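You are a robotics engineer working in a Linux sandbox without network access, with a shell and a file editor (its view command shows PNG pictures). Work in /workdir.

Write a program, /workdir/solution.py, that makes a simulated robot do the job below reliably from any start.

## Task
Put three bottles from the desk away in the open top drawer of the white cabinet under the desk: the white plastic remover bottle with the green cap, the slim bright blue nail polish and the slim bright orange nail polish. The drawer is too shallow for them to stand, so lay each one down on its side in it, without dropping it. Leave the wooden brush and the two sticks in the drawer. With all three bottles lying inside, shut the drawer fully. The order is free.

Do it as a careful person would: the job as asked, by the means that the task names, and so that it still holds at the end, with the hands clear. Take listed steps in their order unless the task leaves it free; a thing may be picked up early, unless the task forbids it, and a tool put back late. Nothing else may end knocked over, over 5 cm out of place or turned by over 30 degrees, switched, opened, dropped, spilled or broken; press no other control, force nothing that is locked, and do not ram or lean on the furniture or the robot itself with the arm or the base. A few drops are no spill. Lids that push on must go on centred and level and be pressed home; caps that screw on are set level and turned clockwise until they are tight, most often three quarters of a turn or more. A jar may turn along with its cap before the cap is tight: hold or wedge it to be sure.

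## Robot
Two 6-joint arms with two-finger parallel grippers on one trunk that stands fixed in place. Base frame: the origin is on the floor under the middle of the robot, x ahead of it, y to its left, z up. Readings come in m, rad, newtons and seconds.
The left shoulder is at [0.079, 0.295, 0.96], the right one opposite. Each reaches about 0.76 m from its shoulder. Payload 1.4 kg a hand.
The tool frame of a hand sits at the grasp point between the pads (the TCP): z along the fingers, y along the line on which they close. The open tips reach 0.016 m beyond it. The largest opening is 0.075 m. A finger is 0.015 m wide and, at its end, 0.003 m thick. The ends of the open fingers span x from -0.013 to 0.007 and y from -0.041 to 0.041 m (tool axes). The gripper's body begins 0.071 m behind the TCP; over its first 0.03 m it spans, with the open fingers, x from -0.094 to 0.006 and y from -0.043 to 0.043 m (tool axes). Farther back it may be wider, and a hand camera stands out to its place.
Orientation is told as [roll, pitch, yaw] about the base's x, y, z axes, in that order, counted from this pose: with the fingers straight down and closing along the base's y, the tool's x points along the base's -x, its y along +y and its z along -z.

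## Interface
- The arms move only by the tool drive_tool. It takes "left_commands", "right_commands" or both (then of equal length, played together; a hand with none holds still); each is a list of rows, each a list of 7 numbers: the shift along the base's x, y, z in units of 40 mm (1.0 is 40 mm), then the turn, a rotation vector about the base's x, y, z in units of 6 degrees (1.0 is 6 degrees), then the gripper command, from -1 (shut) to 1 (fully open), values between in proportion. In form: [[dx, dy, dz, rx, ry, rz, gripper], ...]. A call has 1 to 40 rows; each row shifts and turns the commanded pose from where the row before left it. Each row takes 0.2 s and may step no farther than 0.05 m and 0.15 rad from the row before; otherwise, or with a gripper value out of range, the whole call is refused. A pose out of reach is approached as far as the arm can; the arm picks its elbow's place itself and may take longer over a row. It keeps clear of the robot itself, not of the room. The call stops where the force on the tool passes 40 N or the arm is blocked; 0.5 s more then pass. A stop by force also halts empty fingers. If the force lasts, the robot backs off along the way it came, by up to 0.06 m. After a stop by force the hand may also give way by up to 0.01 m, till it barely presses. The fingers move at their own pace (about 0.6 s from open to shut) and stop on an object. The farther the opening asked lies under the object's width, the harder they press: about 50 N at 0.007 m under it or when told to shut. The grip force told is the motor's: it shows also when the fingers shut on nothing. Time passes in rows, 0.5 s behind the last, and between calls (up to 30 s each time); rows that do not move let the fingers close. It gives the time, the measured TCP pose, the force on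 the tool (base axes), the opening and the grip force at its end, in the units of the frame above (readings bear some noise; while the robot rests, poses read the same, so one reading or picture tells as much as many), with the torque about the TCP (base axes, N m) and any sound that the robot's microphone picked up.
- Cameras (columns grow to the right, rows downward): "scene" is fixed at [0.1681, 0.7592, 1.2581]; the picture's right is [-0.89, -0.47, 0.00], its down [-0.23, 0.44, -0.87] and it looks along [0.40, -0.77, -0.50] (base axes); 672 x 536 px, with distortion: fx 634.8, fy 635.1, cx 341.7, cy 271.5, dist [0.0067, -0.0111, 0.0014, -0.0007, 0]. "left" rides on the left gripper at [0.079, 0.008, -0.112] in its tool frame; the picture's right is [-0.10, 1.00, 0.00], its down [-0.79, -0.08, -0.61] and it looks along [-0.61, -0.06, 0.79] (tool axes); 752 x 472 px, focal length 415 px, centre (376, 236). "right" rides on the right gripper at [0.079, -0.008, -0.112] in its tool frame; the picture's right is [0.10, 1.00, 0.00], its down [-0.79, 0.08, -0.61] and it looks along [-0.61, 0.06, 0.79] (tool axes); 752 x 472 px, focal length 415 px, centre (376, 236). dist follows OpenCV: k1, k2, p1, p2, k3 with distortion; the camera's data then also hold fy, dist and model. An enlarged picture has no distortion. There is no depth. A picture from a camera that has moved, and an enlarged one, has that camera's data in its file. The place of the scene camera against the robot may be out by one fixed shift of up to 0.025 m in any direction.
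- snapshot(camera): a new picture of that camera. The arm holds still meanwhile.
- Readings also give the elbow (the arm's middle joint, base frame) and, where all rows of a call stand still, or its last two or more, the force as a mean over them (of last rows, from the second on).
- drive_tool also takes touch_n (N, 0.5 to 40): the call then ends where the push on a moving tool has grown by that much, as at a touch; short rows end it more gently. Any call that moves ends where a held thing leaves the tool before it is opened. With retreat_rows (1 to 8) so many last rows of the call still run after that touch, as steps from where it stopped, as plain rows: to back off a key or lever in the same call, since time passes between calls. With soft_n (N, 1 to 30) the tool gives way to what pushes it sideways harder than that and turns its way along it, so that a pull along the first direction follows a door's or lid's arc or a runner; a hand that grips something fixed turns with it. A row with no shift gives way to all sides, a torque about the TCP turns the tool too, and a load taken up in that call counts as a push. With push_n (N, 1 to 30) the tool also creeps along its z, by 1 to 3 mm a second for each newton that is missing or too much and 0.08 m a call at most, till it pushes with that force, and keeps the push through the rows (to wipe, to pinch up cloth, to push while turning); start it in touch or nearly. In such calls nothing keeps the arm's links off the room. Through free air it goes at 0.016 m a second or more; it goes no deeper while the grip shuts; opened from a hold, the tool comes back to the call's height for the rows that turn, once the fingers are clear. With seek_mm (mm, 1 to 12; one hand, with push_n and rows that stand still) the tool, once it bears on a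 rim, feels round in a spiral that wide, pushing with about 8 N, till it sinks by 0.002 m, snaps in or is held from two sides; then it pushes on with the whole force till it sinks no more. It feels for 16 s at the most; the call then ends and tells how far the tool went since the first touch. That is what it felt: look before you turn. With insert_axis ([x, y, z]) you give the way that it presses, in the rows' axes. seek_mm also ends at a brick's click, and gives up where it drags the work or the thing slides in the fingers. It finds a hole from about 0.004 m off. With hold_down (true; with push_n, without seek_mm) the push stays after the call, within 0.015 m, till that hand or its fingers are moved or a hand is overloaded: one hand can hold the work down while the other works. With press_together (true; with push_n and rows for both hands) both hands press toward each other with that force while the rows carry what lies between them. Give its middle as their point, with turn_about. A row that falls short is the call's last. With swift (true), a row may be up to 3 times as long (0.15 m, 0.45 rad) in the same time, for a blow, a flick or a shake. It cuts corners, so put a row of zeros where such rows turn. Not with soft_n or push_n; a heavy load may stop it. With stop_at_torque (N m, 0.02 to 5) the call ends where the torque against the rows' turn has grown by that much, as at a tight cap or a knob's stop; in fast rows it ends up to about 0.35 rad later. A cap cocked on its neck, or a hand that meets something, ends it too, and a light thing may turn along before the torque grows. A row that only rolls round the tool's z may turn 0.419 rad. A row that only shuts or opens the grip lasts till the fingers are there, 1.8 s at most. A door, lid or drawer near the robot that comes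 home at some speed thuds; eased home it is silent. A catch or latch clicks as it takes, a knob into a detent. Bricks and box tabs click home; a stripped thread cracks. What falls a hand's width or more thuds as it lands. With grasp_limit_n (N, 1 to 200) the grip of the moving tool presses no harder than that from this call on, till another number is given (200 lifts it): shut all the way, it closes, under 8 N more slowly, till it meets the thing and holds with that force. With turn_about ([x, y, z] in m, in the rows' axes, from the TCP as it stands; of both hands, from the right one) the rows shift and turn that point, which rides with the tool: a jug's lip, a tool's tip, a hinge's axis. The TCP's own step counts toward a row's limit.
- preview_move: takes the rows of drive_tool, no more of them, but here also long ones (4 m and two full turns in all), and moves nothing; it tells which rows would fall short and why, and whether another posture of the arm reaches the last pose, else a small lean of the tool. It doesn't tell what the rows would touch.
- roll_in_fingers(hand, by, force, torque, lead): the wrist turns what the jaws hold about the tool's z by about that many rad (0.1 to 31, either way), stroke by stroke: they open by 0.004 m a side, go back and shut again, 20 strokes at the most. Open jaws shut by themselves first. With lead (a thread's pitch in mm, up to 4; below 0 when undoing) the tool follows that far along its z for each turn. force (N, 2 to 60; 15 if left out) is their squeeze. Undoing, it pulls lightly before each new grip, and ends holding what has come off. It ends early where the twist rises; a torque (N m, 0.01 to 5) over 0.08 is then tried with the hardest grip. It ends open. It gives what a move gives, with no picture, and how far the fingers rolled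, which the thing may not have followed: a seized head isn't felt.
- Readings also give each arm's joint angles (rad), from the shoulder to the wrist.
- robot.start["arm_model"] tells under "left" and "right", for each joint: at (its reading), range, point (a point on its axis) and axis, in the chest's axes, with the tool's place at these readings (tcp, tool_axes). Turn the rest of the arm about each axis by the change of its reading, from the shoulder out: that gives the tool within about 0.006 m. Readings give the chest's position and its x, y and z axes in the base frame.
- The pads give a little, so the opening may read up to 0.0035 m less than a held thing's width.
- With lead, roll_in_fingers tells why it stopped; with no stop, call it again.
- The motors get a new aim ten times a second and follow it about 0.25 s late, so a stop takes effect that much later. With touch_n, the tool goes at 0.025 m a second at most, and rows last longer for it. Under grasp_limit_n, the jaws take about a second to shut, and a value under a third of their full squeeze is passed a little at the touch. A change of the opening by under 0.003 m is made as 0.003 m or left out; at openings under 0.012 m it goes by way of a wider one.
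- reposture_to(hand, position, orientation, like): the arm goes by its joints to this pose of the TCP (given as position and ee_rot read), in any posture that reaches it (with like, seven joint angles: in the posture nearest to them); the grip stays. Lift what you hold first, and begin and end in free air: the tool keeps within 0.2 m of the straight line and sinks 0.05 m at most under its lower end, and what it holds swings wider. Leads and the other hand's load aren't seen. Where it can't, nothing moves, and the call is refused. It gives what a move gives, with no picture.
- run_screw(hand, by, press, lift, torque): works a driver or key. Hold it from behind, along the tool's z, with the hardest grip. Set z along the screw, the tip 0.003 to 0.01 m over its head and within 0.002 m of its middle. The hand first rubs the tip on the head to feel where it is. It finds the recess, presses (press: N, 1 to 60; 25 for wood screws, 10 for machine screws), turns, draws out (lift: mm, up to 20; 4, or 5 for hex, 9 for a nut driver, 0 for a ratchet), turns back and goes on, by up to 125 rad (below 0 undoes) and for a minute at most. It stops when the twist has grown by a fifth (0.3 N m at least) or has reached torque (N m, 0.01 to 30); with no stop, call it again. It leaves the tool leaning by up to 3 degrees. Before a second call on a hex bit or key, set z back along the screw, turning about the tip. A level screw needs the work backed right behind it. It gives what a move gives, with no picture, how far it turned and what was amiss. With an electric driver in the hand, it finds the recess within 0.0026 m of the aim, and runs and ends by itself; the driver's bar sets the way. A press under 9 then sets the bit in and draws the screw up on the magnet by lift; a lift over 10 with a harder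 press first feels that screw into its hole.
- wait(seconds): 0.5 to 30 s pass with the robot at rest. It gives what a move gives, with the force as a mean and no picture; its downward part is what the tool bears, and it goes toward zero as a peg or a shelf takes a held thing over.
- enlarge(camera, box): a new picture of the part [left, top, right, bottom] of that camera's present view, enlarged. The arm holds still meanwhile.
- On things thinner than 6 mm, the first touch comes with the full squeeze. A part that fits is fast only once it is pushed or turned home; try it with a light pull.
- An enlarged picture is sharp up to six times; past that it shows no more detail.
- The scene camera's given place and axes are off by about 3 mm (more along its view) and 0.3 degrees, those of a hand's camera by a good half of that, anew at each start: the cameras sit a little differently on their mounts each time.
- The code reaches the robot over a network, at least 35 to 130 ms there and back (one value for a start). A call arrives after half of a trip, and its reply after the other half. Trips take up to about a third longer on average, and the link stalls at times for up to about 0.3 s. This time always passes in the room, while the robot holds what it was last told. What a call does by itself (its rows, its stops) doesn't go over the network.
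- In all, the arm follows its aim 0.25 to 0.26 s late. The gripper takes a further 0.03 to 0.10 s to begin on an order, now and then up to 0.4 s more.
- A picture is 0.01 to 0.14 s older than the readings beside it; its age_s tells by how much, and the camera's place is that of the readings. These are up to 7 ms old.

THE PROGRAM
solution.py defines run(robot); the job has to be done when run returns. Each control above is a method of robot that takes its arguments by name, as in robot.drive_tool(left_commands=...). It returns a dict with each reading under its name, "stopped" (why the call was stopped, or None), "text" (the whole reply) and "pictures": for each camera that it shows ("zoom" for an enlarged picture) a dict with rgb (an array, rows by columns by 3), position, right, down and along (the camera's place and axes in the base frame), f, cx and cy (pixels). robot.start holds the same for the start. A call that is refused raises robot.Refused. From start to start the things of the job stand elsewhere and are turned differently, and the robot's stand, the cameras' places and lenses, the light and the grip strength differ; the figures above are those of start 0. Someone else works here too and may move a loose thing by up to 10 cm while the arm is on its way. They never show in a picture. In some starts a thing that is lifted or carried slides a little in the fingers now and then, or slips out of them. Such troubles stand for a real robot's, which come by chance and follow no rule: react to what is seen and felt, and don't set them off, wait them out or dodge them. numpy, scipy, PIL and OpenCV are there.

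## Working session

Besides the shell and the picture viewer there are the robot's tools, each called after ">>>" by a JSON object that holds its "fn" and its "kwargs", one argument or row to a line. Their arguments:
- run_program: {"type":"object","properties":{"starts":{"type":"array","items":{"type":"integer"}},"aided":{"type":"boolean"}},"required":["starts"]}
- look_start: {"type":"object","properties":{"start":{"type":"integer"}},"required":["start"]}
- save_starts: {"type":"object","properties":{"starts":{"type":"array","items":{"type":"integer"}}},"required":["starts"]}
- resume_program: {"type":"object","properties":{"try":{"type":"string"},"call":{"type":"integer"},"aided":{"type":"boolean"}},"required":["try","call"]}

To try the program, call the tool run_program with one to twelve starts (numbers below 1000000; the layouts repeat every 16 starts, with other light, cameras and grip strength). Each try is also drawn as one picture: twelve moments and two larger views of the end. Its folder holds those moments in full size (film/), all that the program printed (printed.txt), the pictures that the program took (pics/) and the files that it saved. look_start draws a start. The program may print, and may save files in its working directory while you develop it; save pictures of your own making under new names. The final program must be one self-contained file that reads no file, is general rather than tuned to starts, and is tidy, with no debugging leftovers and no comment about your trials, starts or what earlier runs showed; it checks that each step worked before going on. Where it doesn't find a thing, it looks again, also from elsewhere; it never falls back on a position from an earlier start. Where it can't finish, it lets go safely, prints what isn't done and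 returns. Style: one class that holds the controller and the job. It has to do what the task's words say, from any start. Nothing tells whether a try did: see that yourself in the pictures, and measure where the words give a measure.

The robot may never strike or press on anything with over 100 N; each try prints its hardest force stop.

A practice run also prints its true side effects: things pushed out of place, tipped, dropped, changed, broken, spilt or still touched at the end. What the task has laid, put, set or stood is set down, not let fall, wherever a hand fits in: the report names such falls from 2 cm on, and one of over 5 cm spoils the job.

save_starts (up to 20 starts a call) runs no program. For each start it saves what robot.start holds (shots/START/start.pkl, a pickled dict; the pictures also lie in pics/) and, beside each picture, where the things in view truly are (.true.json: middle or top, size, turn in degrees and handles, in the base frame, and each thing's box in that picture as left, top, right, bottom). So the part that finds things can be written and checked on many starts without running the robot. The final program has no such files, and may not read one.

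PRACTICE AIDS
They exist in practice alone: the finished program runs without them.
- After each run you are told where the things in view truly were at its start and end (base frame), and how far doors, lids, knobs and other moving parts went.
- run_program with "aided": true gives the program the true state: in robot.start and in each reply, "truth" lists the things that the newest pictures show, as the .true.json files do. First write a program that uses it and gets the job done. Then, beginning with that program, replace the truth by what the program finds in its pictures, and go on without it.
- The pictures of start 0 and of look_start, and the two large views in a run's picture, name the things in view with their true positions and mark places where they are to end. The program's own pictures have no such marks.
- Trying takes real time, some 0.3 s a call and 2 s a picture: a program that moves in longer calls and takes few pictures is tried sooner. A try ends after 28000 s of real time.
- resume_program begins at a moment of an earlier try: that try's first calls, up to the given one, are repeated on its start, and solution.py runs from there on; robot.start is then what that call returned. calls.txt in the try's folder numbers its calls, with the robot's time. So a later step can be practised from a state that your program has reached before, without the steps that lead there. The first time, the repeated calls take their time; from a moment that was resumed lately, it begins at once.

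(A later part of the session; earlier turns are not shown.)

View /workdir/view/lefts.png

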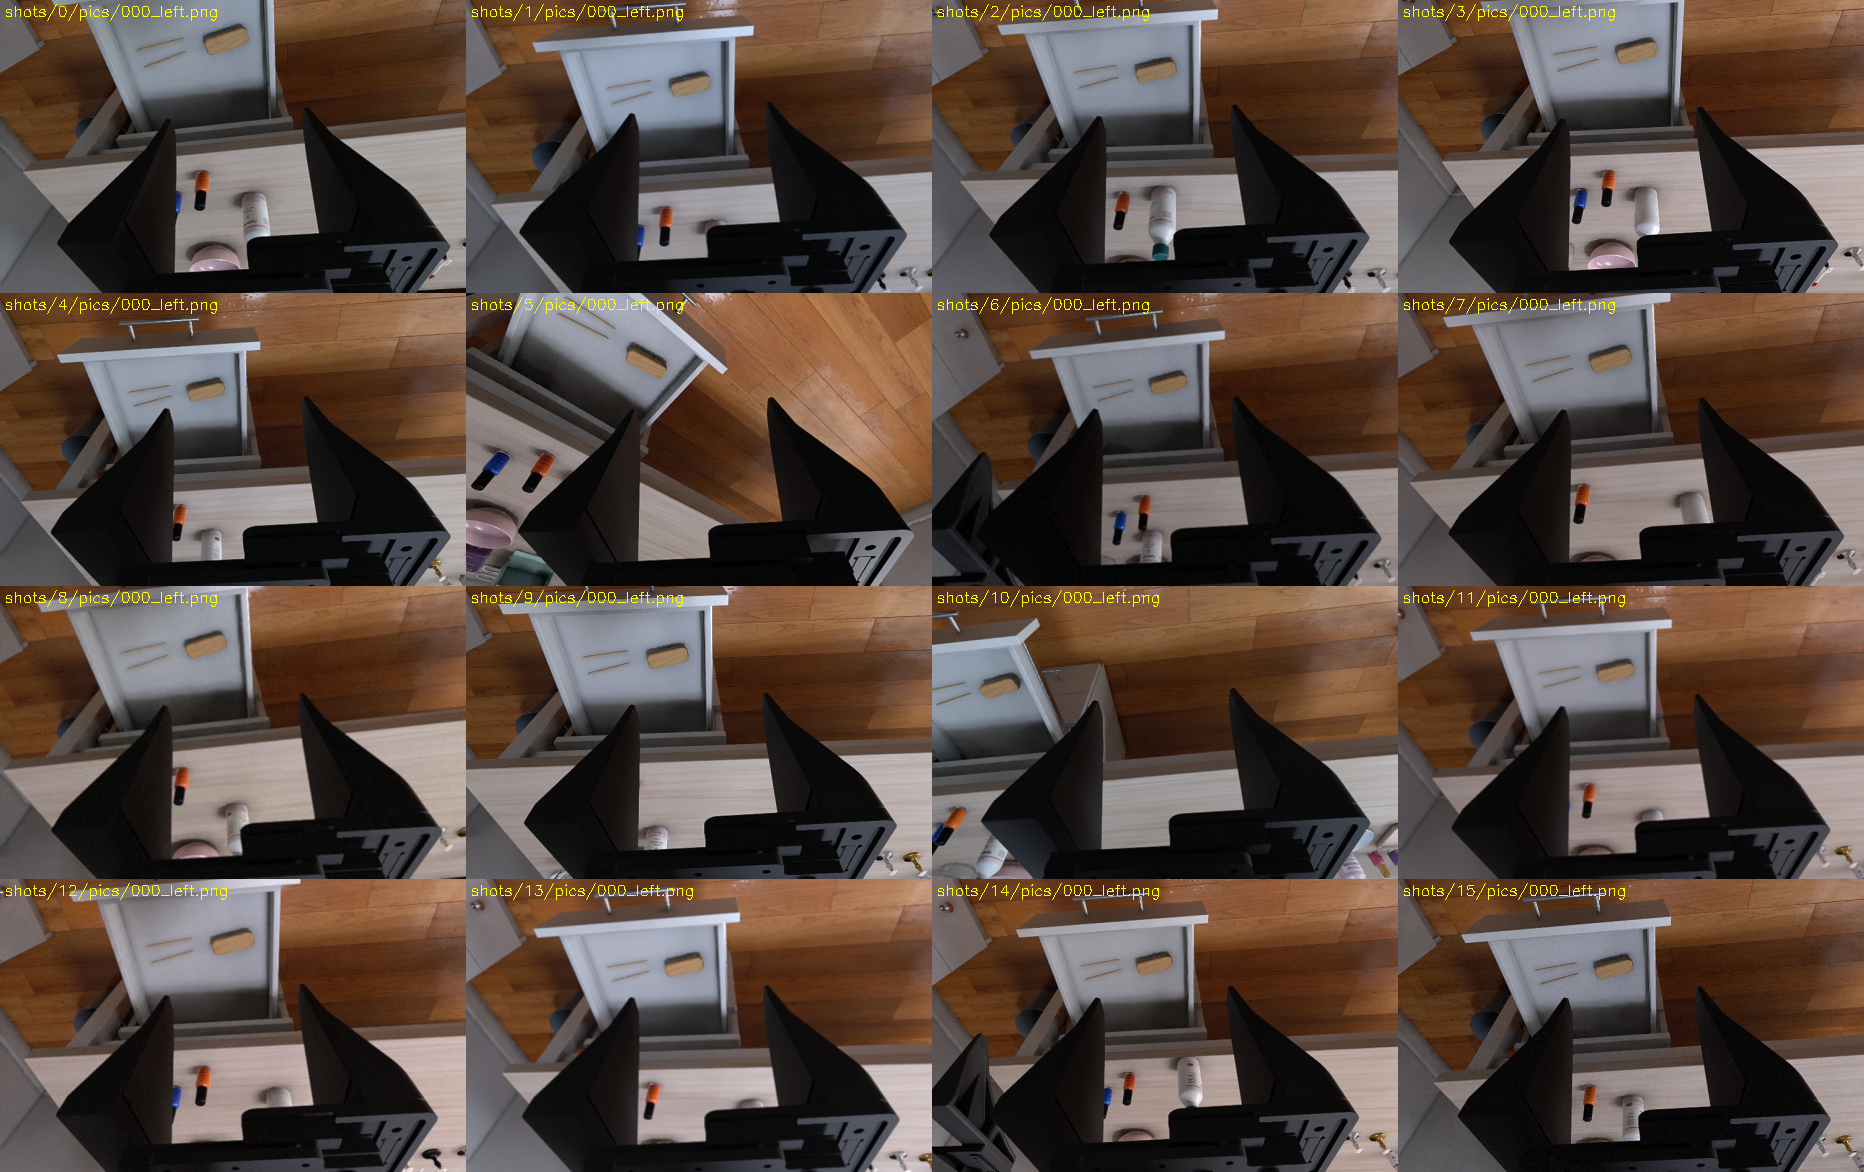

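View /workdir/view/rights.png

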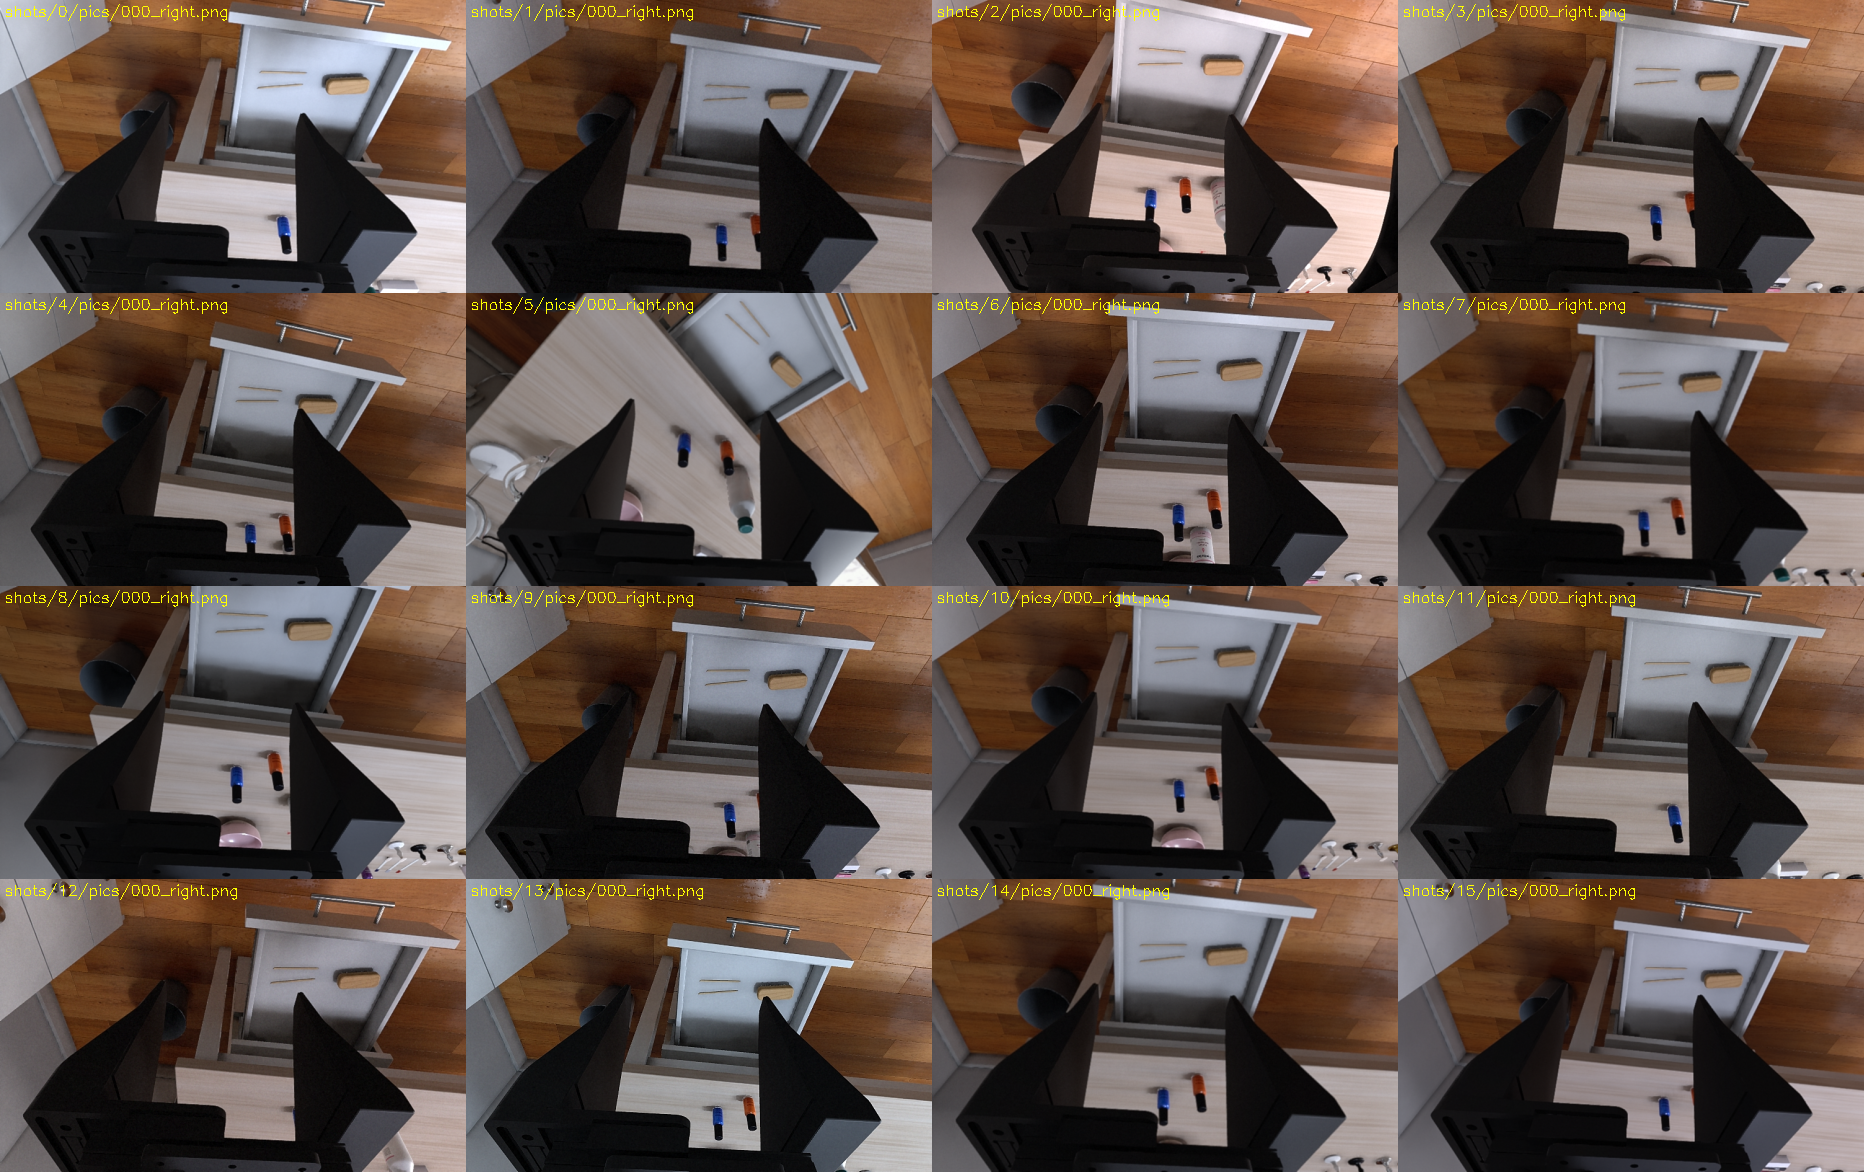

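```bash
cd /workdir; cat > tools/common.py <<'E'
import json,pickle,numpy as np,cv2
from scipy.spatial.transform import Rotation as Rot
def load(i):
    s=pickle.load(open(f'/workdir/shots/{i}/start.pkl','rb'))
    T={}
    for c in ('scene','left','right'):
        T[c]={t['name']:t for t in json.load(open(f'/workdir/shots/{i}/pics/000_{c}.true.json'))['things']}
    A={}
    for c in T:
        for n,t in T[c].items(): A.setdefault(n,t)
    return s,T,A
def proj(p,X):
    X=np.atleast_2d(X)-np.array(p['position'])
    x=X@np.array(p['right']);y=X@np.array(p['down']);z=X@np.array(p['along'])
    x=x/z;y=y/z
    if 'dist' in p:
        k1,k2,p1,p2,k3=p['dist'];r2=x*x+y*y;g=1+k1*r2+k2*r2*r2+k3*r2**3
        x,y=x*g+2*p1*x*y+p2*(r2+2*x*x),y*g+p1*(r2+2*y*y)+2*p2*x*y
    return np.c_[p['cx']+p['f']*x,p['cy']+p.get('fy',p['f'])*y]
E
python3 - <<'E'
import sys;sys.path.insert(0,'/workdir/tools')
from common import *
np.set_printoptions(precision=1,suppress=True)
for i in range(16):
    s,T,A=load(i)
    out=[]
    for c in ('scene','left','right'):
        p=s['pictures'][c]
        for n in ('lid','tangerine nail polish','cobalt nail polish'):
            t=T[c].get(n)
            if t and 'box' in t:
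                b=t['box'];ce=np.array(t['centre'])
                if n!='lid': ce[2]=0.763
                uv=proj(p,ce)[0]
                out.append(f"{c[0]}:{n[:3]} {np.array([(b[0]+b[2])/2,(b[1]+b[3])/2])-uv}")
    print(i,s['pictures']['scene']['rgb'].shape,s['pictures']['scene'].get('dist'),' '.join(out))
E
```

```text
0 (536, 672, 3) [ 0. -0.  0. -0.  0.] s:lid [ 3.7 -7. ] s:tan [ 3.8 -4. ] s:cob [ 3.2 -4.9] l:tan [ 7.7 -7.8] l:cob [16.8 -7.5] r:lid [12.5  5.4] r:cob [9.3 4.8]
1 (536, 672, 3) [ 0. -0.  0. -0.  0.] s:lid [ -0.4 -15. ] s:tan [  0.3 -12. ] s:cob [  0.1 -11.9] l:tan [-24.5  15.1] l:cob [-20.3  17.1] r:tan [-1.7  1.5] r:cob [ 0.3 -1.4]
2 (536, 672, 3) [ 0. -0.  0. -0.  0.] s:lid [  7.3 -12.9] s:tan [  7.8 -10.6] s:cob [  8.2 -11.3] l:lid [ 0.8 -6.6] l:tan [ 4.  -8.5] r:lid [-48.5 -19.4] r:tan [-25.7 -20.8] r:cob [-25.9 -25.8]
3 (536, 672, 3) [ 0. -0.  0. -0.  0.] s:lid [ 1.6 -5.4] s:tan [ 1.9 -3.5] s:cob [ 2.1 -4.5] l:tan [-2.5 -3.2] l:cob [-3.6 -5. ] r:tan [ 2.4 10.9] r:cob [5.7 9.8]
4 (536, 672, 3) [ 0. -0.  0. -0.  0.] s:tan [-4.3 -5.7] s:cob [-3.8 -6. ] l:tan [-21.7   5.7] r:tan [-24.6   4.6] r:cob [-25.4  -0.3]
5 (536, 672, 3) [ 0. -0.  0. -0.  0.] s:lid [ 1.7 -2. ] s:tan [1.8 0.5] s:cob [1.3 0.2] l:tan [  2.1 -20.9] l:cob [  0.3 -22.4] r:lid [-0.3  4.6] r:tan [1.6 3.7] r:cob [0.3 3.3]
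6 (536, 672, 3) [ 0. -0.  0. -0.  0.] s:tan [-7.6 -7.1] s:cob [-6.9 -6.8] l:tan [5.4 3.5] l:cob [5.9 3.9] r:tan [20.4 -3.4] r:cob [20.5 -4.2]
7 (536, 672, 3) [ 0. -0.  0. -0.  0.] s:lid [ 1.9 -1.6] s:tan [3.6 2.6] s:cob [5.  2.1] l:tan [-3.   3.2] r:lid [-10.5 -20.5] r:tan [ -5.4 -14.8] r:cob [ -3.7 -15.8]
8 (536, 672, 3) [ 0. -0.  0. -0.  0.] s:lid [-0.1 -6.9] s:tan [-1.7 -5.8] s:cob [-1.5 -5.1] l:tan [-20.6  12.4] r:tan [-26.4 -24.6] r:cob [-25.1 -28.2]
9 (536, 672, 3) [ 0. -0.  0. -0.  0.] s:tan [-5.6 -7.2] s:cob [-5.2 -8.4] r:tan [ 0.4 -0.9] r:cob [ 9.6 -1.3]
10 (536, 672, 3) [ 0. -0.  0. -0.  0.] s:tan [5.2 0. ] s:cob [ 4.7 -0.5] l:tan [-6.6 -5.9] l:cob [-9.2 -8.6] r:tan [ -9.5 -21.4] r:cob [ -8.7 -22. ]
11 (536, 672, 3) [ 0. -0.  0. -0.  0.] s:tan [-8.9 -1.1] s:cob [-8.2 -0.9] l:tan [-20.1   4.8] l:cob [-11.1   1. ] r:cob [-1.4  8.3]
12 (536, 672, 3) [ 0. -0.  0. -0.  0.] s:lid [ 0.1 -3.1] s:tan [ 1.5 -0.4] s:cob [ 1.3 -2.1] l:tan [-10.4  16. ] l:cob [-6.1 16.7] r:cob [5.4 0.3]
13 (536, 672, 3) [ 0. -0.  0. -0.  0.] s:tan [-4.  -7.5] s:cob [-4.3 -7.8] l:tan [ 10.3 -20.6] r:tan [4.1 6.9] r:cob [3.1 5.5]
14 (536, 672, 3) [ 0. -0.  0. -0.  0.] s:lid [-1.2  1.3] s:tan [-0.8  2.2] s:cob [-0.9  1. ] l:lid [ -7.7 -18.9] l:tan [-5.2 -9.8] l:cob [ -2.2 -11.1] r:tan [-4.1 -3.4] r:cob [-3.7 -3.5]
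15 (536, 672, 3) [ 0. -0.  0. -0.  0.] s:tan [ 2.8 -7.2] s:cob [ 2.7 -8.2] l:tan [ -2.5 -21.1] r:tan [-1.8  5.3] r:cob [5.9 3.7]
```

```bash
cd /workdir; cat > solution.py <<'E'
import numpy as np, time, pickle, os
from scipy.spatial.transform import Rotation as Rot
R0=np.diag([-1.,1,-1])
def pose(r,h): return np.array(r[h+'_position']), Rot.from_euler('xyz',r[h+'_ee_rot']).as_matrix()@R0
def run(robot):
    print(os.getcwd(), list(robot.start.keys()))
    print(robot.start.get('truth'))
    r=robot.start
    def show(tag,r): print(tag,r['clock'],r['left_position'],r['left_ee_rot'],r['left_ft_force'],r['left_opening'],r['stopped'],list(r.get('pictures',{}).keys()))
    show('start',r)
    t=time.time()
    r=robot.drive_tool(left_commands=[[0,0,0,0,0,0,1]]); show('zero',r); print(r['text']); print(time.time()-t, r.keys())
    for k in range(3):
        r=robot.drive_tool(left_commands=[[0,0,0,0,0,0,1]]); show('zero',r)
    for k in range(3):
        r=robot.drive_tool(left_commands=[[0.5,0,0,0,0,0,1]]*2); show('+x 40',r)
    for k in range(3):
        r=robot.drive_tool(left_commands=[[-0.5,0,0,0,0,0,1]]*2); show('-x 40',r)
    for k in range(5):
        r=robot.drive_tool(left_commands=[[0,0,0.05,0,0,0,1]]); show('+z 2',r)
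    for k in range(5):
        r=robot.drive_tool(left_commands=[[0,0,-0.05,0,0,0,1]]); show('-z 2',r)
    for k in range(5):
        r=robot.drive_tool(left_commands=[[0,0.05,0,0,0,0,1]]); show('+y 2',r)
    r=robot.wait(seconds=2); show('wait',r)
    r=robot.drive_tool(left_commands=[[0,0,0,0,-1,0,1]]*10); show('pitch 60',r)
    t=time.time()
    r=robot.snapshot(camera='left'); print(time.time()-t, r.keys(), r['text'])
    r=robot.snapshot(camera='scene')
    r=robot.enlarge(camera='scene',box=[200,300,600,536]); print({k:(v if k!='rgb' else v.shape) for k,v in r['pictures']['zoom'].items()}); print(r['text'])
    r=robot.preview_move(left_commands=[[15,0,0,0,0,0,1]]); print(r)
E
```

```text
(no output)
```

>>> {"fn": "run_program", "kwargs": {
  "starts": [0],
  "aided": true
}}

```text
start 0: the program ran to its end; ended at 25 s after 31 calls; force stops 0; side effects: none; picture: runs/002_start0/film.png
truly, at the start (base frame, m): tangerine nail polish middle [0.58, 0.135, 0.769], turned -90.0 degrees; top pedestal drawer inside top [0.543, 0.12, 0.49], turned -90.0 degrees; cobalt nail polish middle [0.63, 0.07, 0.769], turned -90.0 degrees; polish remover bottle middle [0.664, 0.224, 0.806], turned -57.0 degrees; top pedestal drawer middle [0.483, 0.12, 0.503], slid to 0.3 (shut 0.0, open 0.455); tangerine nail polish brush cap middle [0.58, 0.135, 0.783], turned -90.0 degrees; lid middle [0.664, 0.224, 0.867], turned -57.0 degrees; cobalt nail polish brush cap middle [0.63, 0.07, 0.783], turned -90.0 degrees
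truly, at the end (base frame, m): tangerine nail polish middle [0.58, 0.135, 0.769], turned -90.0 degrees; top pedestal drawer inside top [0.543, 0.12, 0.49], turned -90.0 degrees; cobalt nail polish middle [0.63, 0.07, 0.769], turned -90.0 degrees; polish remover bottle middle [0.664, 0.224, 0.806], turned -57.0 degrees; top pedestal drawer middle [0.483, 0.12, 0.503], slid to 0.3 (shut 0.0, open 0.455); tangerine nail polish brush cap middle [0.58, 0.135, 0.783], turned -90.0 degrees; lid middle [0.664, 0.224, 0.867], turned -57.0 degrees; cobalt nail polish brush cap middle [0.63, 0.07, 0.783], turned -90.0 degrees
truly, parts that move: top pedestal drawer slides from 0 (shut) to 455 (open) mm: 300 at the start, 300 to 300 on the way, 300 at the end
, 0.0] [2.3, -0.3, 0.8] 0.0749 None []
+y 2 17.7 [0.324, 0.2276, 0.9736] [0.0, 0.011, 0.002] [2.5, -0.7, 1.5] 0.0749 None []
+y 2 18.5 [0.3233, 0.229, 0.9741] [0.0, 0.009, 0.002] [2.5, -1.4, 1.0] 0.0749 None []
+y 2 19.2 [0.3236, 0.231, 0.9738] [0.0, 0.009, 0.002] [5.4, -2.1, 0.7] 0.0749 None []
+y 2 20.0 [0.3236, 0.2329, 0.9734] [0.0, 0.011, 0.002] [2.9, -1.4, 1.4] 0.0749 None []
wait 22.5 [0.3235, 0.233, 0.9734] [0.0, 0.011, 0.002] [3.0, -2.6, 0.9] 0.0749 None []
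pitch 60 25.1 [0.3244, 0.2348, 0.976] [-0.021, -1.044, 0.012] [1.6, -0.2, 3.5] 0.0749 None []
0.8799619674682617 dict_keys(['stopped', 'text', 'taken', 'truth', 'pictures']) taken
{'position': array([0.1681, 0.7592, 1.2581]), 'right': array([-0.8853, -0.465 ,  0.    ]), 'down': array([-0.2318,  0.4413, -0.8669]), 'along': array([ 0.4032, -0.7675, -0.4984]), 'f': 1066.9, 'cx': 237.8, 'cy': 76.0, 'age_s': 0.019, 'rgb': (538, 672, 3)}
1.68 times; it has an f, cx and cy of its own
{'stopped': None, 'text': 'left hand would fall short: row 1 (row 1: the arm is stretched; short by 0.175 m and 0.0 rad; no clear posture reaches the last pose from here)', 'left hand would fall short': 'row 1 (row 1: the arm is stretched; short by 0.175 m and 0.0 rad; no clear posture reaches the last pose from here)', 'truth': [{'name': 'tangerine nail polish', 'centre': [0.58, 0.135, 0.769], 'size': [0.026, 0.025, 0.058], 'yaw': -90.0, 'tilt': 0, 'foot_top_z': [0.74, 0.798]}, {'name': 'top pedestal drawer inside', 'top': [0.543, 0.12, 0.49], 'size': [0.331, 0.466], 'yaw': -90.0}, {'name': 'cobalt nail polish', 'centre': [0.63, 0.07, 0.769], 'size': [0.026, 0.025, 0.058], 'yaw': -90.0, 'tilt': 0, 'foot_top_z': [0.74, 0.798]}, {'name': 'polish remover bottle', 'centre': [0.664, 0.224, 0.806], 'size': [0.048, 0.048, 0.133], 'yaw': -57.0, 'tilt': 0, 'foot_top_z': [0.74, 0.873]}, {'name': 'top pedestal drawer', 'centre': [0.483, 0.12, 0.503], 'handles': [[0.242, 0.12, 0.516]], 'moves': 'slides', 'axis': [-1.0, 0.0, 0.0], 'now': 0.3, 'shut_open': [0.0, 0.455]}, {'name': 'tangerine nail polish brush cap', 'centre': [0.58, 0.135, 0.783], 'size': [0.02, 0.019, 0.072], 'yaw': -90.0, 'tilt': 0, 'foot_top_z': [0.747, 0.819]}, {'name': 'lid', 'centre': [0.664, 0.224, 0.867], 'size': [0.028, 0.028, 0.018], 'yaw':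 -57.0, 'tilt': 0, 'foot_top_z': [0.858, 0.876]}, {'name': 'cobalt nail polish brush cap', 'centre': [0.63, 0.07, 0.783], 'size': [0.02, 0.019, 0.072], 'yaw': -90.0, 'tilt': 0, 'foot_top_z': [0.747, 0.819]}], 'pictures': {}}
```

```bash
cd /workdir; ls -R runs/002_start0 | head -50; cut -c1-260 runs/002_start0/printed.txt | head -70; head -5 runs/002_start0/calls.txt
```

```text
runs/002_start0:
calls.txt
film
film.png
pics
printed.txt
solution.py

runs/002_start0/film:
00_0s.png
01_6s.png
02_6s.png
03_11s.png
04_11s.png
05_16s.png
06_16s.png
07_23s.png
08_23s.png
09_25s.png
10_25s.png
11_25s.png

runs/002_start0/pics:
000_left.json
000_left.png
000_right.json
000_right.png
000_scene.json
000_scene.png
032_left.json
032_left.png
033_scene.json
033_scene.png
034_zoom.json
034_zoom.png
/workdir/runs/002_start0 ['stopped', 'text', 'clock', 'left_position', 'left_ee_rot', 'left_ft_force', 'left_wrist_torque', 'left_opening', 'left_gripper_force', 'left_joint angles', 'left_elbow', 'right_position', 'right_ee_rot', 'right_ft_force', 'right_wris
[{'name': 'tangerine nail polish', 'centre': [0.58, 0.135, 0.769], 'size': [0.026, 0.025, 0.058], 'yaw': -90.0, 'tilt': 0, 'foot_top_z': [0.74, 0.798]}, {'name': 'top pedestal drawer inside', 'top': [0.543, 0.12, 0.49], 'size': [0.331, 0.466], 'yaw': -90.0}, {
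start 0.0 [0.3236, 0.2252, 0.9747] [-0.002, 0.002, 0.0] [-0.7, 1.3, 0.3] 0.0749 None ['scene', 'right', 'left']
zero 0.8 [0.3236, 0.2253, 0.9746] [-0.002, 0.002, 0.0] [0.0, 1.1, -0.2] 0.0749 None []
clock: 0.8
left_position: [0.3236, 0.2253, 0.9746]
left_ee_rot: [-0.002, 0.002, 0.0]
left_ft_force: [0.0, 1.1, -0.2]
left_mean force: [-0.02, -0.02, 0.28]
left_wrist_torque: [-0.02, -0.01, 0.02]
left_opening: 0.0749
left_gripper_force: 0.1
left_joint angles: [0.237, 0.169, 0.0, 1.662, 1.311, 1.569, 0.237]
left_elbow: [0.1231, 0.2849, 1.2199]
right_position: [0.2663, -0.061, 0.9753]
right_ee_rot: [0.001, -0.005, 0.002]
right_ft_force: [0.9, -0.5, 0.1]
right_mean force: [-0.31, -0.23, 0.0]
right_wrist_torque: [0.0, 0.01, 0.01]
right_opening: 0.0749
right_gripper_force: 0.1
right_joint angles: [0.763, 0.279, 0.0, 1.524, 1.333, 1.573, 0.761]
right_elbow: [0.1272, -0.2359, 1.2142]
left joints allow a turn about the tool's z of: [2.443, -1.92]
chest position: [0.0, 0.0001, 0.9602]
chest axes: [[1.0, 0.0, 0.0], [0.0, 1.0, 0.0], [0.0, 0.0, 1.0]]
0.7560064792633057 dict_keys(['stopped', 'text', 'clock', 'left_position', 'left_ee_rot', 'left_ft_force', 'left_mean force', 'left_wrist_torque', 'left_opening', 'left_gripper_force', 'left_joint angles', 'left_elbow', 'right_position', 'right_ee_rot', 'right
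zero 1.5 [0.3236, 0.2253, 0.9746] [-0.002, 0.002, 0.0] [0.3, 0.4, 0.1] 0.0749 None []
zero 2.3 [0.3236, 0.2253, 0.9746] [-0.002, 0.002, 0.0] [0.2, -0.7, -0.1] 0.0749 None []
zero 3.0 [0.3236, 0.2253, 0.9746] [-0.002, 0.002, 0.0] [1.1, 0.2, -0.3] 0.0749 None []
+x 40 4.0 [0.362, 0.2246, 0.976] [-0.002, -0.003, 0.002] [-6.7, 0.6, -2.7] 0.0749 None []
+x 40 4.9 [0.4011, 0.2223, 0.9767] [-0.002, -0.003, 0.002] [-8.2, 0.7, -3.7] 0.0749 None []
+x 40 5.9 [0.4421, 0.2234, 0.9762] [-0.002, -0.005, 0.002] [-9.5, 0.7, -3.9] 0.0749 None []
-x 40 6.8 [0.4035, 0.2277, 0.9711] [0.0, 0.009, 0.0] [7.7, -0.7, 2.5] 0.0749 None []
-x 40 7.8 [0.3644, 0.2254, 0.9726] [0.0, 0.011, -0.002] [6.9, 0.1, 2.5] 0.0749 None []
-x 40 8.7 [0.3249, 0.2254, 0.9719] [0.0, 0.009, -0.002] [4.8, -0.3, 2.3] 0.0749 None []
+z 2 9.5 [0.3247, 0.2258, 0.972] [0.0, 0.011, -0.002] [2.4, -0.2, 0.7] 0.0749 None []
+z 2 10.2 [0.3236, 0.2261, 0.9727] [0.002, 0.015, -0.002] [-1.5, 1.0, -3.0] 0.0749 None []
+z 2 11.0 [0.3242, 0.2256, 0.9761] [0.002, 0.014, -0.002] [-0.5, 0.7, -2.3] 0.0749 None []
+z 2 11.7 [0.3236, 0.2261, 0.9787] [0.002, 0.015, -0.002] [-0.4, 1.0, -3.9] 0.0749 None []
+z 2 12.5 [0.3234, 0.2261, 0.9796] [0.002, 0.015, -0.002] [0.6, 0.7, -2.1] 0.0749 None []
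-z 2 13.2 [0.3236, 0.226, 0.9795] [0.002, 0.015, -0.002] [1.8, -0.7, 0.1] 0.0749 None []
-z 2 14.0 [0.3246, 0.2258, 0.9795] [0.0, 0.01, -0.002] [1.6, 0.1, 1.2] 0.0749 None []
-z 2 14.7 [0.324, 0.2266, 0.9776] [0.002, 0.012, 0.0] [0.1, 0.3, -1.2] 0.0749 None []
-z 2 15.5 [0.3242, 0.2264, 0.9756] [0.0, 0.01, 0.0] [4.8, -0.5, 0.9] 0.0749 None []
-z 2 16.2 [0.3238, 0.2263, 0.9737] [0.0, 0.01, -0.002] [3.4, -1.2, 1.4] 0.0749 None []
+y 2 17.0 [0.3239, 0.2268, 0.9737] [0.0, 0.01, 0.0] [2.3, -0.3, 0.8] 0.0749 None []
+y 2 17.7 [0.324, 0.2276, 0.9736] [0.0, 0.011, 0.002] [2.5, -0.7, 1.5] 0.0749 None []
+y 2 18.5 [0.3233, 0.229, 0.9741] [0.0, 0.009, 0.002] [2.5, -1.4, 1.0] 0.0749 None []
+y 2 19.2 [0.3236, 0.231, 0.9738] [0.0, 0.009, 0.002] [5.4, -2.1, 0.7] 0.0749 None []
+y 2 20.0 [0.3236, 0.2329, 0.9734] [0.0, 0.011, 0.002] [2.9, -1.4, 1.4] 0.0749 None []
wait 22.5 [0.3235, 0.233, 0.9734] [0.0, 0.011, 0.002] [3.0, -2.6, 0.9] 0.0749 None []
pitch 60 25.1 [0.3244, 0.2348, 0.976] [-0.021, -1.044, 0.012] [1.6, -0.2, 3.5] 0.0749 None []
0.8799619674682617 dict_keys(['stopped', 'text', 'taken', 'truth', 'pictures']) taken
{'position': array([0.1681, 0.7592, 1.2581]), 'right': array([-0.8853, -0.465 ,  0.    ]), 'down': array([-0.2318,  0.4413, -0.8669]), 'along': array([ 0.4032, -0.7675, -0.4984]), 'f': 1066.9, 'cx': 237.8, 'cy': 76.0, 'age_s': 0.019, 'rgb': (538, 672, 3)}
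1.68 times; it has an f, cx and cy of its own
{'stopped': None, 'text': 'left hand would fall short: row 1 (row 1: the arm is stretched; short by 0.175 m and 0.0 rad; no clear posture reaches the last pose from here)', 'left hand would fall short': 'row 1 (row 1: the arm is stretched; short by 0.175 m and
1 0.8 s drive_tool
2 1.5 s drive_tool
3 2.3 s drive_tool
4 3.0 s drive_tool
5 4.0 s drive_tool
```

View /workdir/runs/002_start0/film.png

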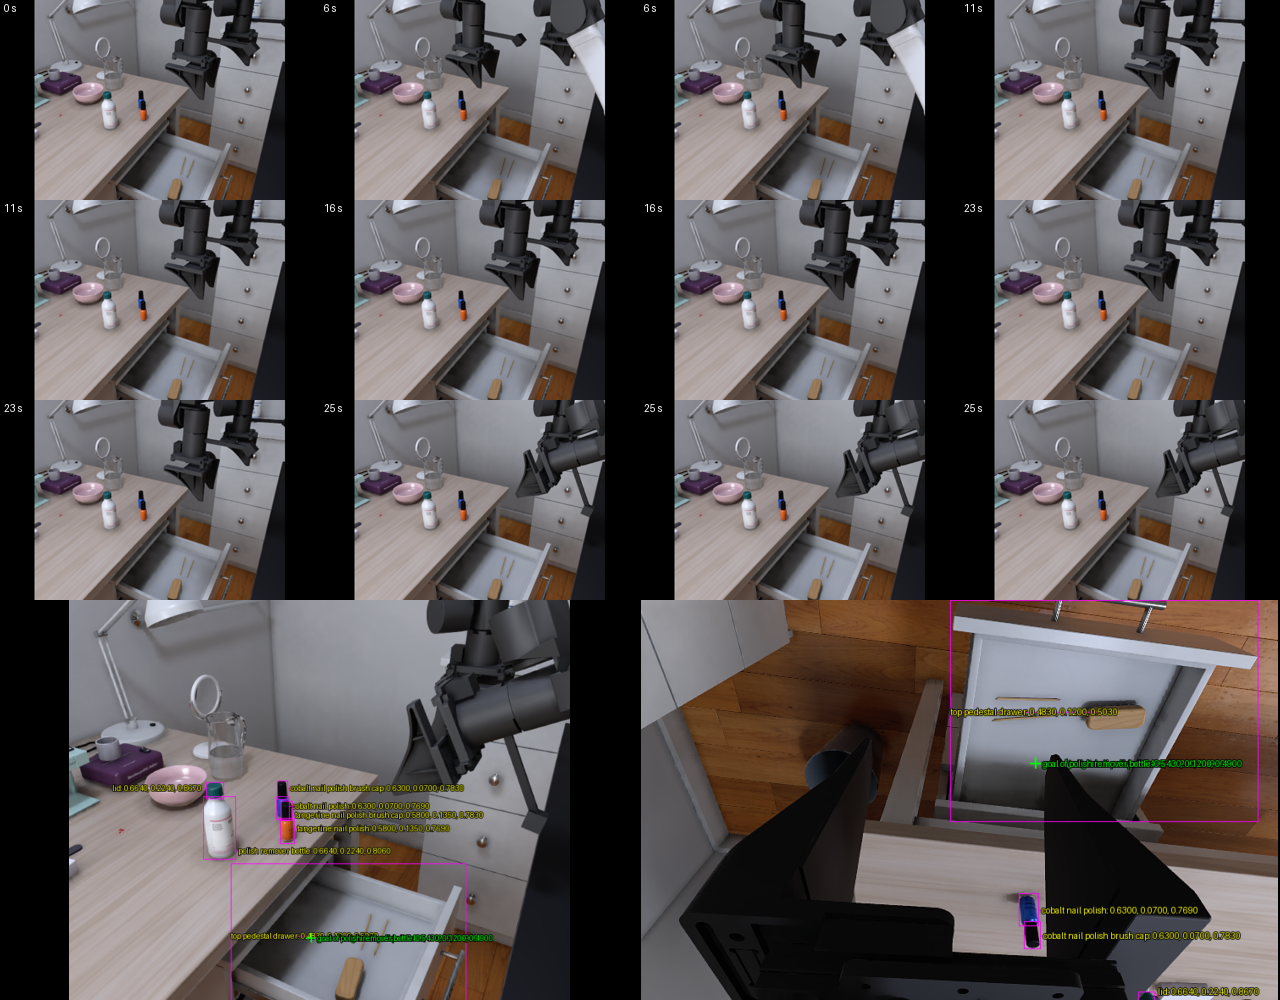

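```bash
cd /workdir; cat > tools/base.py <<'E'
import numpy as np, time, pickle, os
from scipy.spatial.transform import Rotation as Rot
R0=np.diag([-1.,1,-1])
def ori(yaw,pitch,roll=0):
    return Rot.from_euler('ZY',[yaw,-pitch],degrees=True).as_matrix()@R0@Rot.from_euler('z',roll,degrees=True).as_matrix()
class B:
    def __init__(s,robot):
        s.robot=robot;s.r=robot.start
        s.cmd={h:s.pose(h) for h in('left','right')};s.grip={'left':1,'right':1};s.log=[]
    def pose(s,h): return np.array(s.r[h+'_position']), Rot.from_euler('xyz',s.r[h+'_ee_rot']).as_matrix()@R0
    def go(s,h,p=None,R=None,grip=None,step=0.03,turn=0.12,**kw):
        p0,Ra=s.cmd[h]
        p=p0 if p is None else np.array(p,float);R=Ra if R is None else R
        if grip is not None:s.grip[h]=grip
        w=Rot.from_matrix(R@Ra.T).as_rotvec()
        n=int(max(1,np.ceil(np.linalg.norm(p-p0)/step),np.ceil(np.linalg.norm(w)/turn)))
        row=list((p-p0)/n/0.04)+list(w/n/np.radians(6))+[s.grip[h]]
        while n>0:
            s.r=s.robot.drive_tool(**{h+'_commands':[row]*min(n,40)},**kw);n-=40
        s.cmd[h]=(p,R)
        q,Q=s.pose(h)
        print(h,'t',s.r['clock'],'to',np.round(p,3),'err',np.round((q-p)*1000,1),'rot',np.round(np.degrees(Rot.from_matrix(Q@R.T).as_rotvec()),1),'F',s.r[h+'_ft_force'],'open',s.r[h+'_opening'],s.r[h+'_gripper_force'],'q',s.r[h+'_joint angles'],s.r['stopped'] or '',{k:v for k,v in s.r.items() if 'sound' in k or 'heard' in k})
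        return s.r
    def snap(s,c,box=None):
        r=s.robot.snapshot(camera=c) if box is None else s.robot.enlarge(camera=c,box=box)
        p=r['pictures'][c if box is None else 'zoom']
        s.log.append(dict(cam=c,pic=p,read={k:v for k,v in s.r.items() if k not in('pictures','truth')},truth=r.get('truth')))
        return p
    def save(s): pickle.dump(s.log,open('log.pkl','wb'))
E
cat tools/base.py > solution.py; cat >> solution.py <<'E'
def run(robot):
    b=B(robot)
    b.go('right',[0.25,-0.45,1.0],ori(0,0))
    b.go('left',[0.30,0.45,1.0],ori(0,0))
    b.snap('scene');b.snap('scene',[300,280,560,530]);b.snap('scene',[170,190,330,350])
    b.go('left',[0.42,0.10,0.95],ori(0,-35));b.snap('left')
    b.go('left',[0.36,0.07,0.80],ori(0,-25));b.snap('left');b.snap('scene')
    b.go('left',[0.33,0.07,0.70],ori(0,0));b.snap('left');b.snap('scene');b.snap('scene',[330,0,672,330])
    b.go('left',[0.36,0.10,0.63],ori(0,20));b.snap('left');b.snap('scene')
    b.go('left',[0.36,0.10,0.80],ori(0,20))
    b.go('left',[0.50,0.12,0.83],ori(-20,60));b.snap('left');b.snap('scene');b.snap('scene',[300,30,672,400])
    b.go('left',[0.55,0.12,0.92],ori(0,90));b.snap('left');b.snap('scene');b.snap('scene',[270,0,672,330])
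    b.go('left',[0.55,0.12,0.90],ori(0,0));b.snap('left');b.snap('scene');
    b.go('left',[0.55,0.12,0.90],ori(-90,0));b.snap('left');b.snap('scene');
    b.save()
E
```

```text
(no output)
```

>>> {"fn": "run_program", "kwargs": {
  "starts": [1]
}}

```text
start 1: the program ran to its end; ended at 24 s after 32 calls; force stops 0; side effects: none; picture: runs/003_start1/film.png
truly, at the start (base frame, m): tangerine nail polish middle [0.63, 0.085, 0.769], turned -90.0 degrees; top pedestal drawer inside top [0.593, 0.07, 0.49], turned -90.0 degrees; cobalt nail polish middle [0.68, 0.02, 0.769], turned -90.0 degrees; polish remover bottle middle [0.694, 0.183, 0.806], turned 9.0 degrees; top pedestal drawer middle [0.533, 0.07, 0.503], slid to 0.3 (shut 0.0, open 0.455); tangerine nail polish brush cap middle [0.63, 0.085, 0.783], turned -90.0 degrees; lid middle [0.694, 0.183, 0.867], turned 9.0 degrees; cobalt nail polish brush cap middle [0.68, 0.02, 0.783], turned -90.0 degrees
truly, at the end (base frame, m): tangerine nail polish middle [0.63, 0.085, 0.769], turned -90.0 degrees; top pedestal drawer inside top [0.593, 0.07, 0.49], turned -90.0 degrees; cobalt nail polish middle [0.68, 0.02, 0.769], turned -90.0 degrees; polish remover bottle middle [0.694, 0.183, 0.806], turned 9.0 degrees; top pedestal drawer middle [0.533, 0.07, 0.503], slid to 0.3 (shut 0.0, open 0.455); lid middle [0.694, 0.183, 0.867], turned 9.0 degrees; top chest drawer middle [0.15, -0.742, 0.81], slid to -0.0 (shut 0.0, open 0.343); tangerine nail polish brush cap middle [0.63, 0.085, 0.783], turned -90.0 degrees; face cloth middle [-0.028, -0.79, 0.953], its own corners [[-0.173, -0.679, 0.953], [-0.143, -0.926, 0.953], [0.108, -0.898, 0.953], [0.078, -0.651,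 0.954]], 100% lying open
truly, parts that move: top pedestal drawer slides from 0 (shut) to 455 (open) mm: 300 at the start, 300 to 300 on the way, 300 at the end; top chest drawer slides from 0 (shut) to 343 (open) mm: -0 at the start, -0 to -0 on the way, -0 at the end
right t 3.2 to [ 0.25 -0.45  1.  ] err [-0.6  0.4 -2.5] rot [-0.5 -0.1 -0.2] F [-4.7, 3.7, -3.6] open 0.0752 0.1 q [-0.567, 0.016, 0.0, 1.74, 1.381, 1.578, -0.564]  {}
left t 5.8 to [0.3  0.45 1.  ] err [-2.4 -0.9  0.1] rot [ 0.4 -0.4  0. ] F [-2.7, -1.0, -1.2] open 0.0752 0.1 q [-0.485, 0.169, 0.0, 1.56, 1.401, 1.574, -0.485]  {}
left t 7.7 to [0.42 0.1  0.95] err [-76.1 241.9  31.6] rot [  0.  -26.5  -0.1] F [-5.1, 0.1, -2.9] open 0.0752 0.0 q [-0.117, 0.36, 0.0, 1.431, 1.499, 1.59, -0.117]  {}
left t 9.7 to [0.36 0.07 0.8 ] err [-85.3 243.1  31.2] rot [  0.1 -24.2  -0.1] F [3.9, 1.7, -0.1] open 0.0752 0.0 q [-0.049, 0.152, 0.0, 2.297, 0.707, 1.573, -0.051]  {}
left t 11.1 to [0.33 0.07 0.7 ] err [-70.2 241.8  77.5] rot [  0.1 -12.8   0. ] F [0.7, -2.0, 0.6] open 0.0752 0.1 q [-0.056, 0.07, 0.0, 2.669, 0.178, 1.56, -0.054]  {}
left t 12.2 to [0.36 0.1  0.63] err [-100.3  211.8  147.5] rot [0.2 7.2 0. ] F [2.0, -0.4, -0.3] open 0.0752 0.0 q [-0.056, 0.07, 0.0, 2.67, 0.178, 1.562, -0.054]  {}
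left t 14.2 to [0.36 0.1  0.8 ] err [-101.8  211.5  143.8] rot [0.1 7.4 0. ] F [-1.0, 1.5, -2.6] open 0.0752 0.1 q [-0.054, -0.316, 0.0, 2.218, 1.021, 1.56, -0.054]  {}
left t 16.1 to [0.5  0.12 0.83] err [-100.4  209.8  151.2] rot [2.4 6.3 0.1] F [-1.3, -2.2, 2.1] open 0.0752 0.0 q [-0.269, -0.286, 0.0, 2.285, 0.312, 1.091, -0.401]  {}
left t 18.2 to [0.55 0.12 0.92] err [-102.2  212.1  147.1] rot [ 0.1  7.7 -0.2] F [-1.2, 0.0, -1.5] open 0.0752 0.0 q [-0.141, -0.421, 0.0, 2.464, -0.339, 1.428, -0.021]  {}
left t 21.5 to [0.55 0.12 0.9 ] err [-90.2 212.  152.2] rot [  0.2 -16.1   0.1] F [-6.4, 0.4, -4.7] open 0.0752 0.0 q [-0.08, 0.499, 0.0, 0.888, 1.473, 1.553, -0.075]  {}
left t 23.3 to [0.55 0.12 0.9 ] err [-88.5 213.5 148.6] rot [-12.7 -11.3  70.8] F [-0.4, 0.3, -2.4] open 0.0752 0.0 q [-0.075, 0.504, 0.0, 0.895, 1.475, 1.491, -0.391]  {}
```

```bash
cd /workdir; python3 - <<'E'
import sys;sys.path.insert(0,'/workdir/tools')
from common import *
np.set_printoptions(precision=4,suppress=True,linewidth=200)
for i in (0,5,10):
  s,T,A=load(i)
  for h in('left','right'):
    m=s['arm_model'][h];at=np.array(m['at']);P=np.array(m['point']);ax=np.array(m['axis'])
    # bring to zero config (q5=pi/2)
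    q=np.array([0,0,0,0,0,np.pi/2,0])
    R=np.eye(3);t=np.zeros(3);pts=[];axs=[]
    for j in range(7):
        if j==2:continue
        pts.append(R@P[j]+t);axs.append(R@ax[j])
        Rj=Rot.from_rotvec(ax[j]/np.linalg.norm(ax[j])*(q[j]-at[j])).as_matrix()
        t=t+R@(P[j]-Rj@P[j]);R=R@Rj
    print(i,h,np.array(pts).ravel(),'\n  ',np.array(axs).round(2).ravel(),'\n   tcp',R@np.array(m['tcp'])+t,(R@np.array(m['tool_axes']).T).round(3).ravel())
E
```

```text
0 left [ 0.06    0.3    -0.0409  0.08    0.3     0.      0.08    0.3     0.264   0.02    0.2999  0.509  -0.0195  0.3     0.5831  0.02    0.3     0.6183] 
   [ 0.  0. -1.  0.  1.  0.  0.  1. -0.  0.  1. -0. -1.  0. -0.  0. -0. -1.] 
   tcp [0.0639 0.3001 0.7493] [ 1.  0. -0. -0.  1.  0.  0. -0.  1.]
0 right [ 0.06   -0.3    -0.0409  0.0799 -0.3     0.      0.08   -0.3     0.264   0.02   -0.3     0.509  -0.0194 -0.3     0.583   0.0201 -0.3     0.6183] 
   [ 0.  0.  1.  0.  1.  0.  0.  1.  0.  0.  1.  0.  1. -0.  0. -0.  0.  1.] 
   tcp [ 0.064  -0.3     0.7493] [ 1.  0. -0. -0.  1.  0.  0. -0.  1.]
5 left [ 0.06    0.3    -0.0409  0.08    0.2999  0.      0.08    0.3     0.264   0.0199  0.3     0.509  -0.0195  0.3001  0.5831  0.0199  0.3     0.6183] 
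   [ 0.  0. -1.  0.  1.  0.  0.  1. -0.  0.  1. -0. -1.  0.  0. -0.  0. -1.] 
   tcp [0.064  0.3    0.7493] [ 1.  0.  0. -0.  1. -0. -0.  0.  1.]
5 right [ 0.06   -0.3    -0.0409  0.0801 -0.3     0.      0.0799 -0.3     0.264   0.0199 -0.3     0.509  -0.0196 -0.3     0.583   0.0199 -0.3     0.6183] 
   [ 0.  0.  1.  0.  1.  0.  0.  1.  0.  0.  1. -0.  1. -0.  0. -0. -0.  1.] 
   tcp [ 0.0639 -0.3     0.7493] [ 1. -0. -0. -0.  1. -0. -0.  0.  1.]
10 left [ 0.06    0.3    -0.0409  0.08    0.2999  0.      0.08    0.2999  0.264   0.02    0.2999  0.509  -0.0195  0.3     0.583   0.0199  0.3     0.6183] 
   [ 0.  0. -1. -0.  1.  0. -0.  1.  0. -0.  1. -0. -1. -0.  0. -0.  0. -1.] 
   tcp [0.0639 0.3    0.7492] [ 1.  0.  0. -0.  1. -0. -0.  0.  1.]
10 right [ 0.06   -0.3    -0.0409  0.08   -0.2999  0.      0.08   -0.3     0.264   0.0199 -0.3     0.5089 -0.0197 -0.3     0.5829  0.0199 -0.3     0.6182] 
   [ 0.  0.  1.  0.  1.  0.  0.  1.  0.  0.  1.  0.  1. -0.  0. -0. -0.  1.] 
   tcp [ 0.0639 -0.3     0.7492] [ 1.  0. -0. -0.  1. -0.  0.  0.  1.]
```

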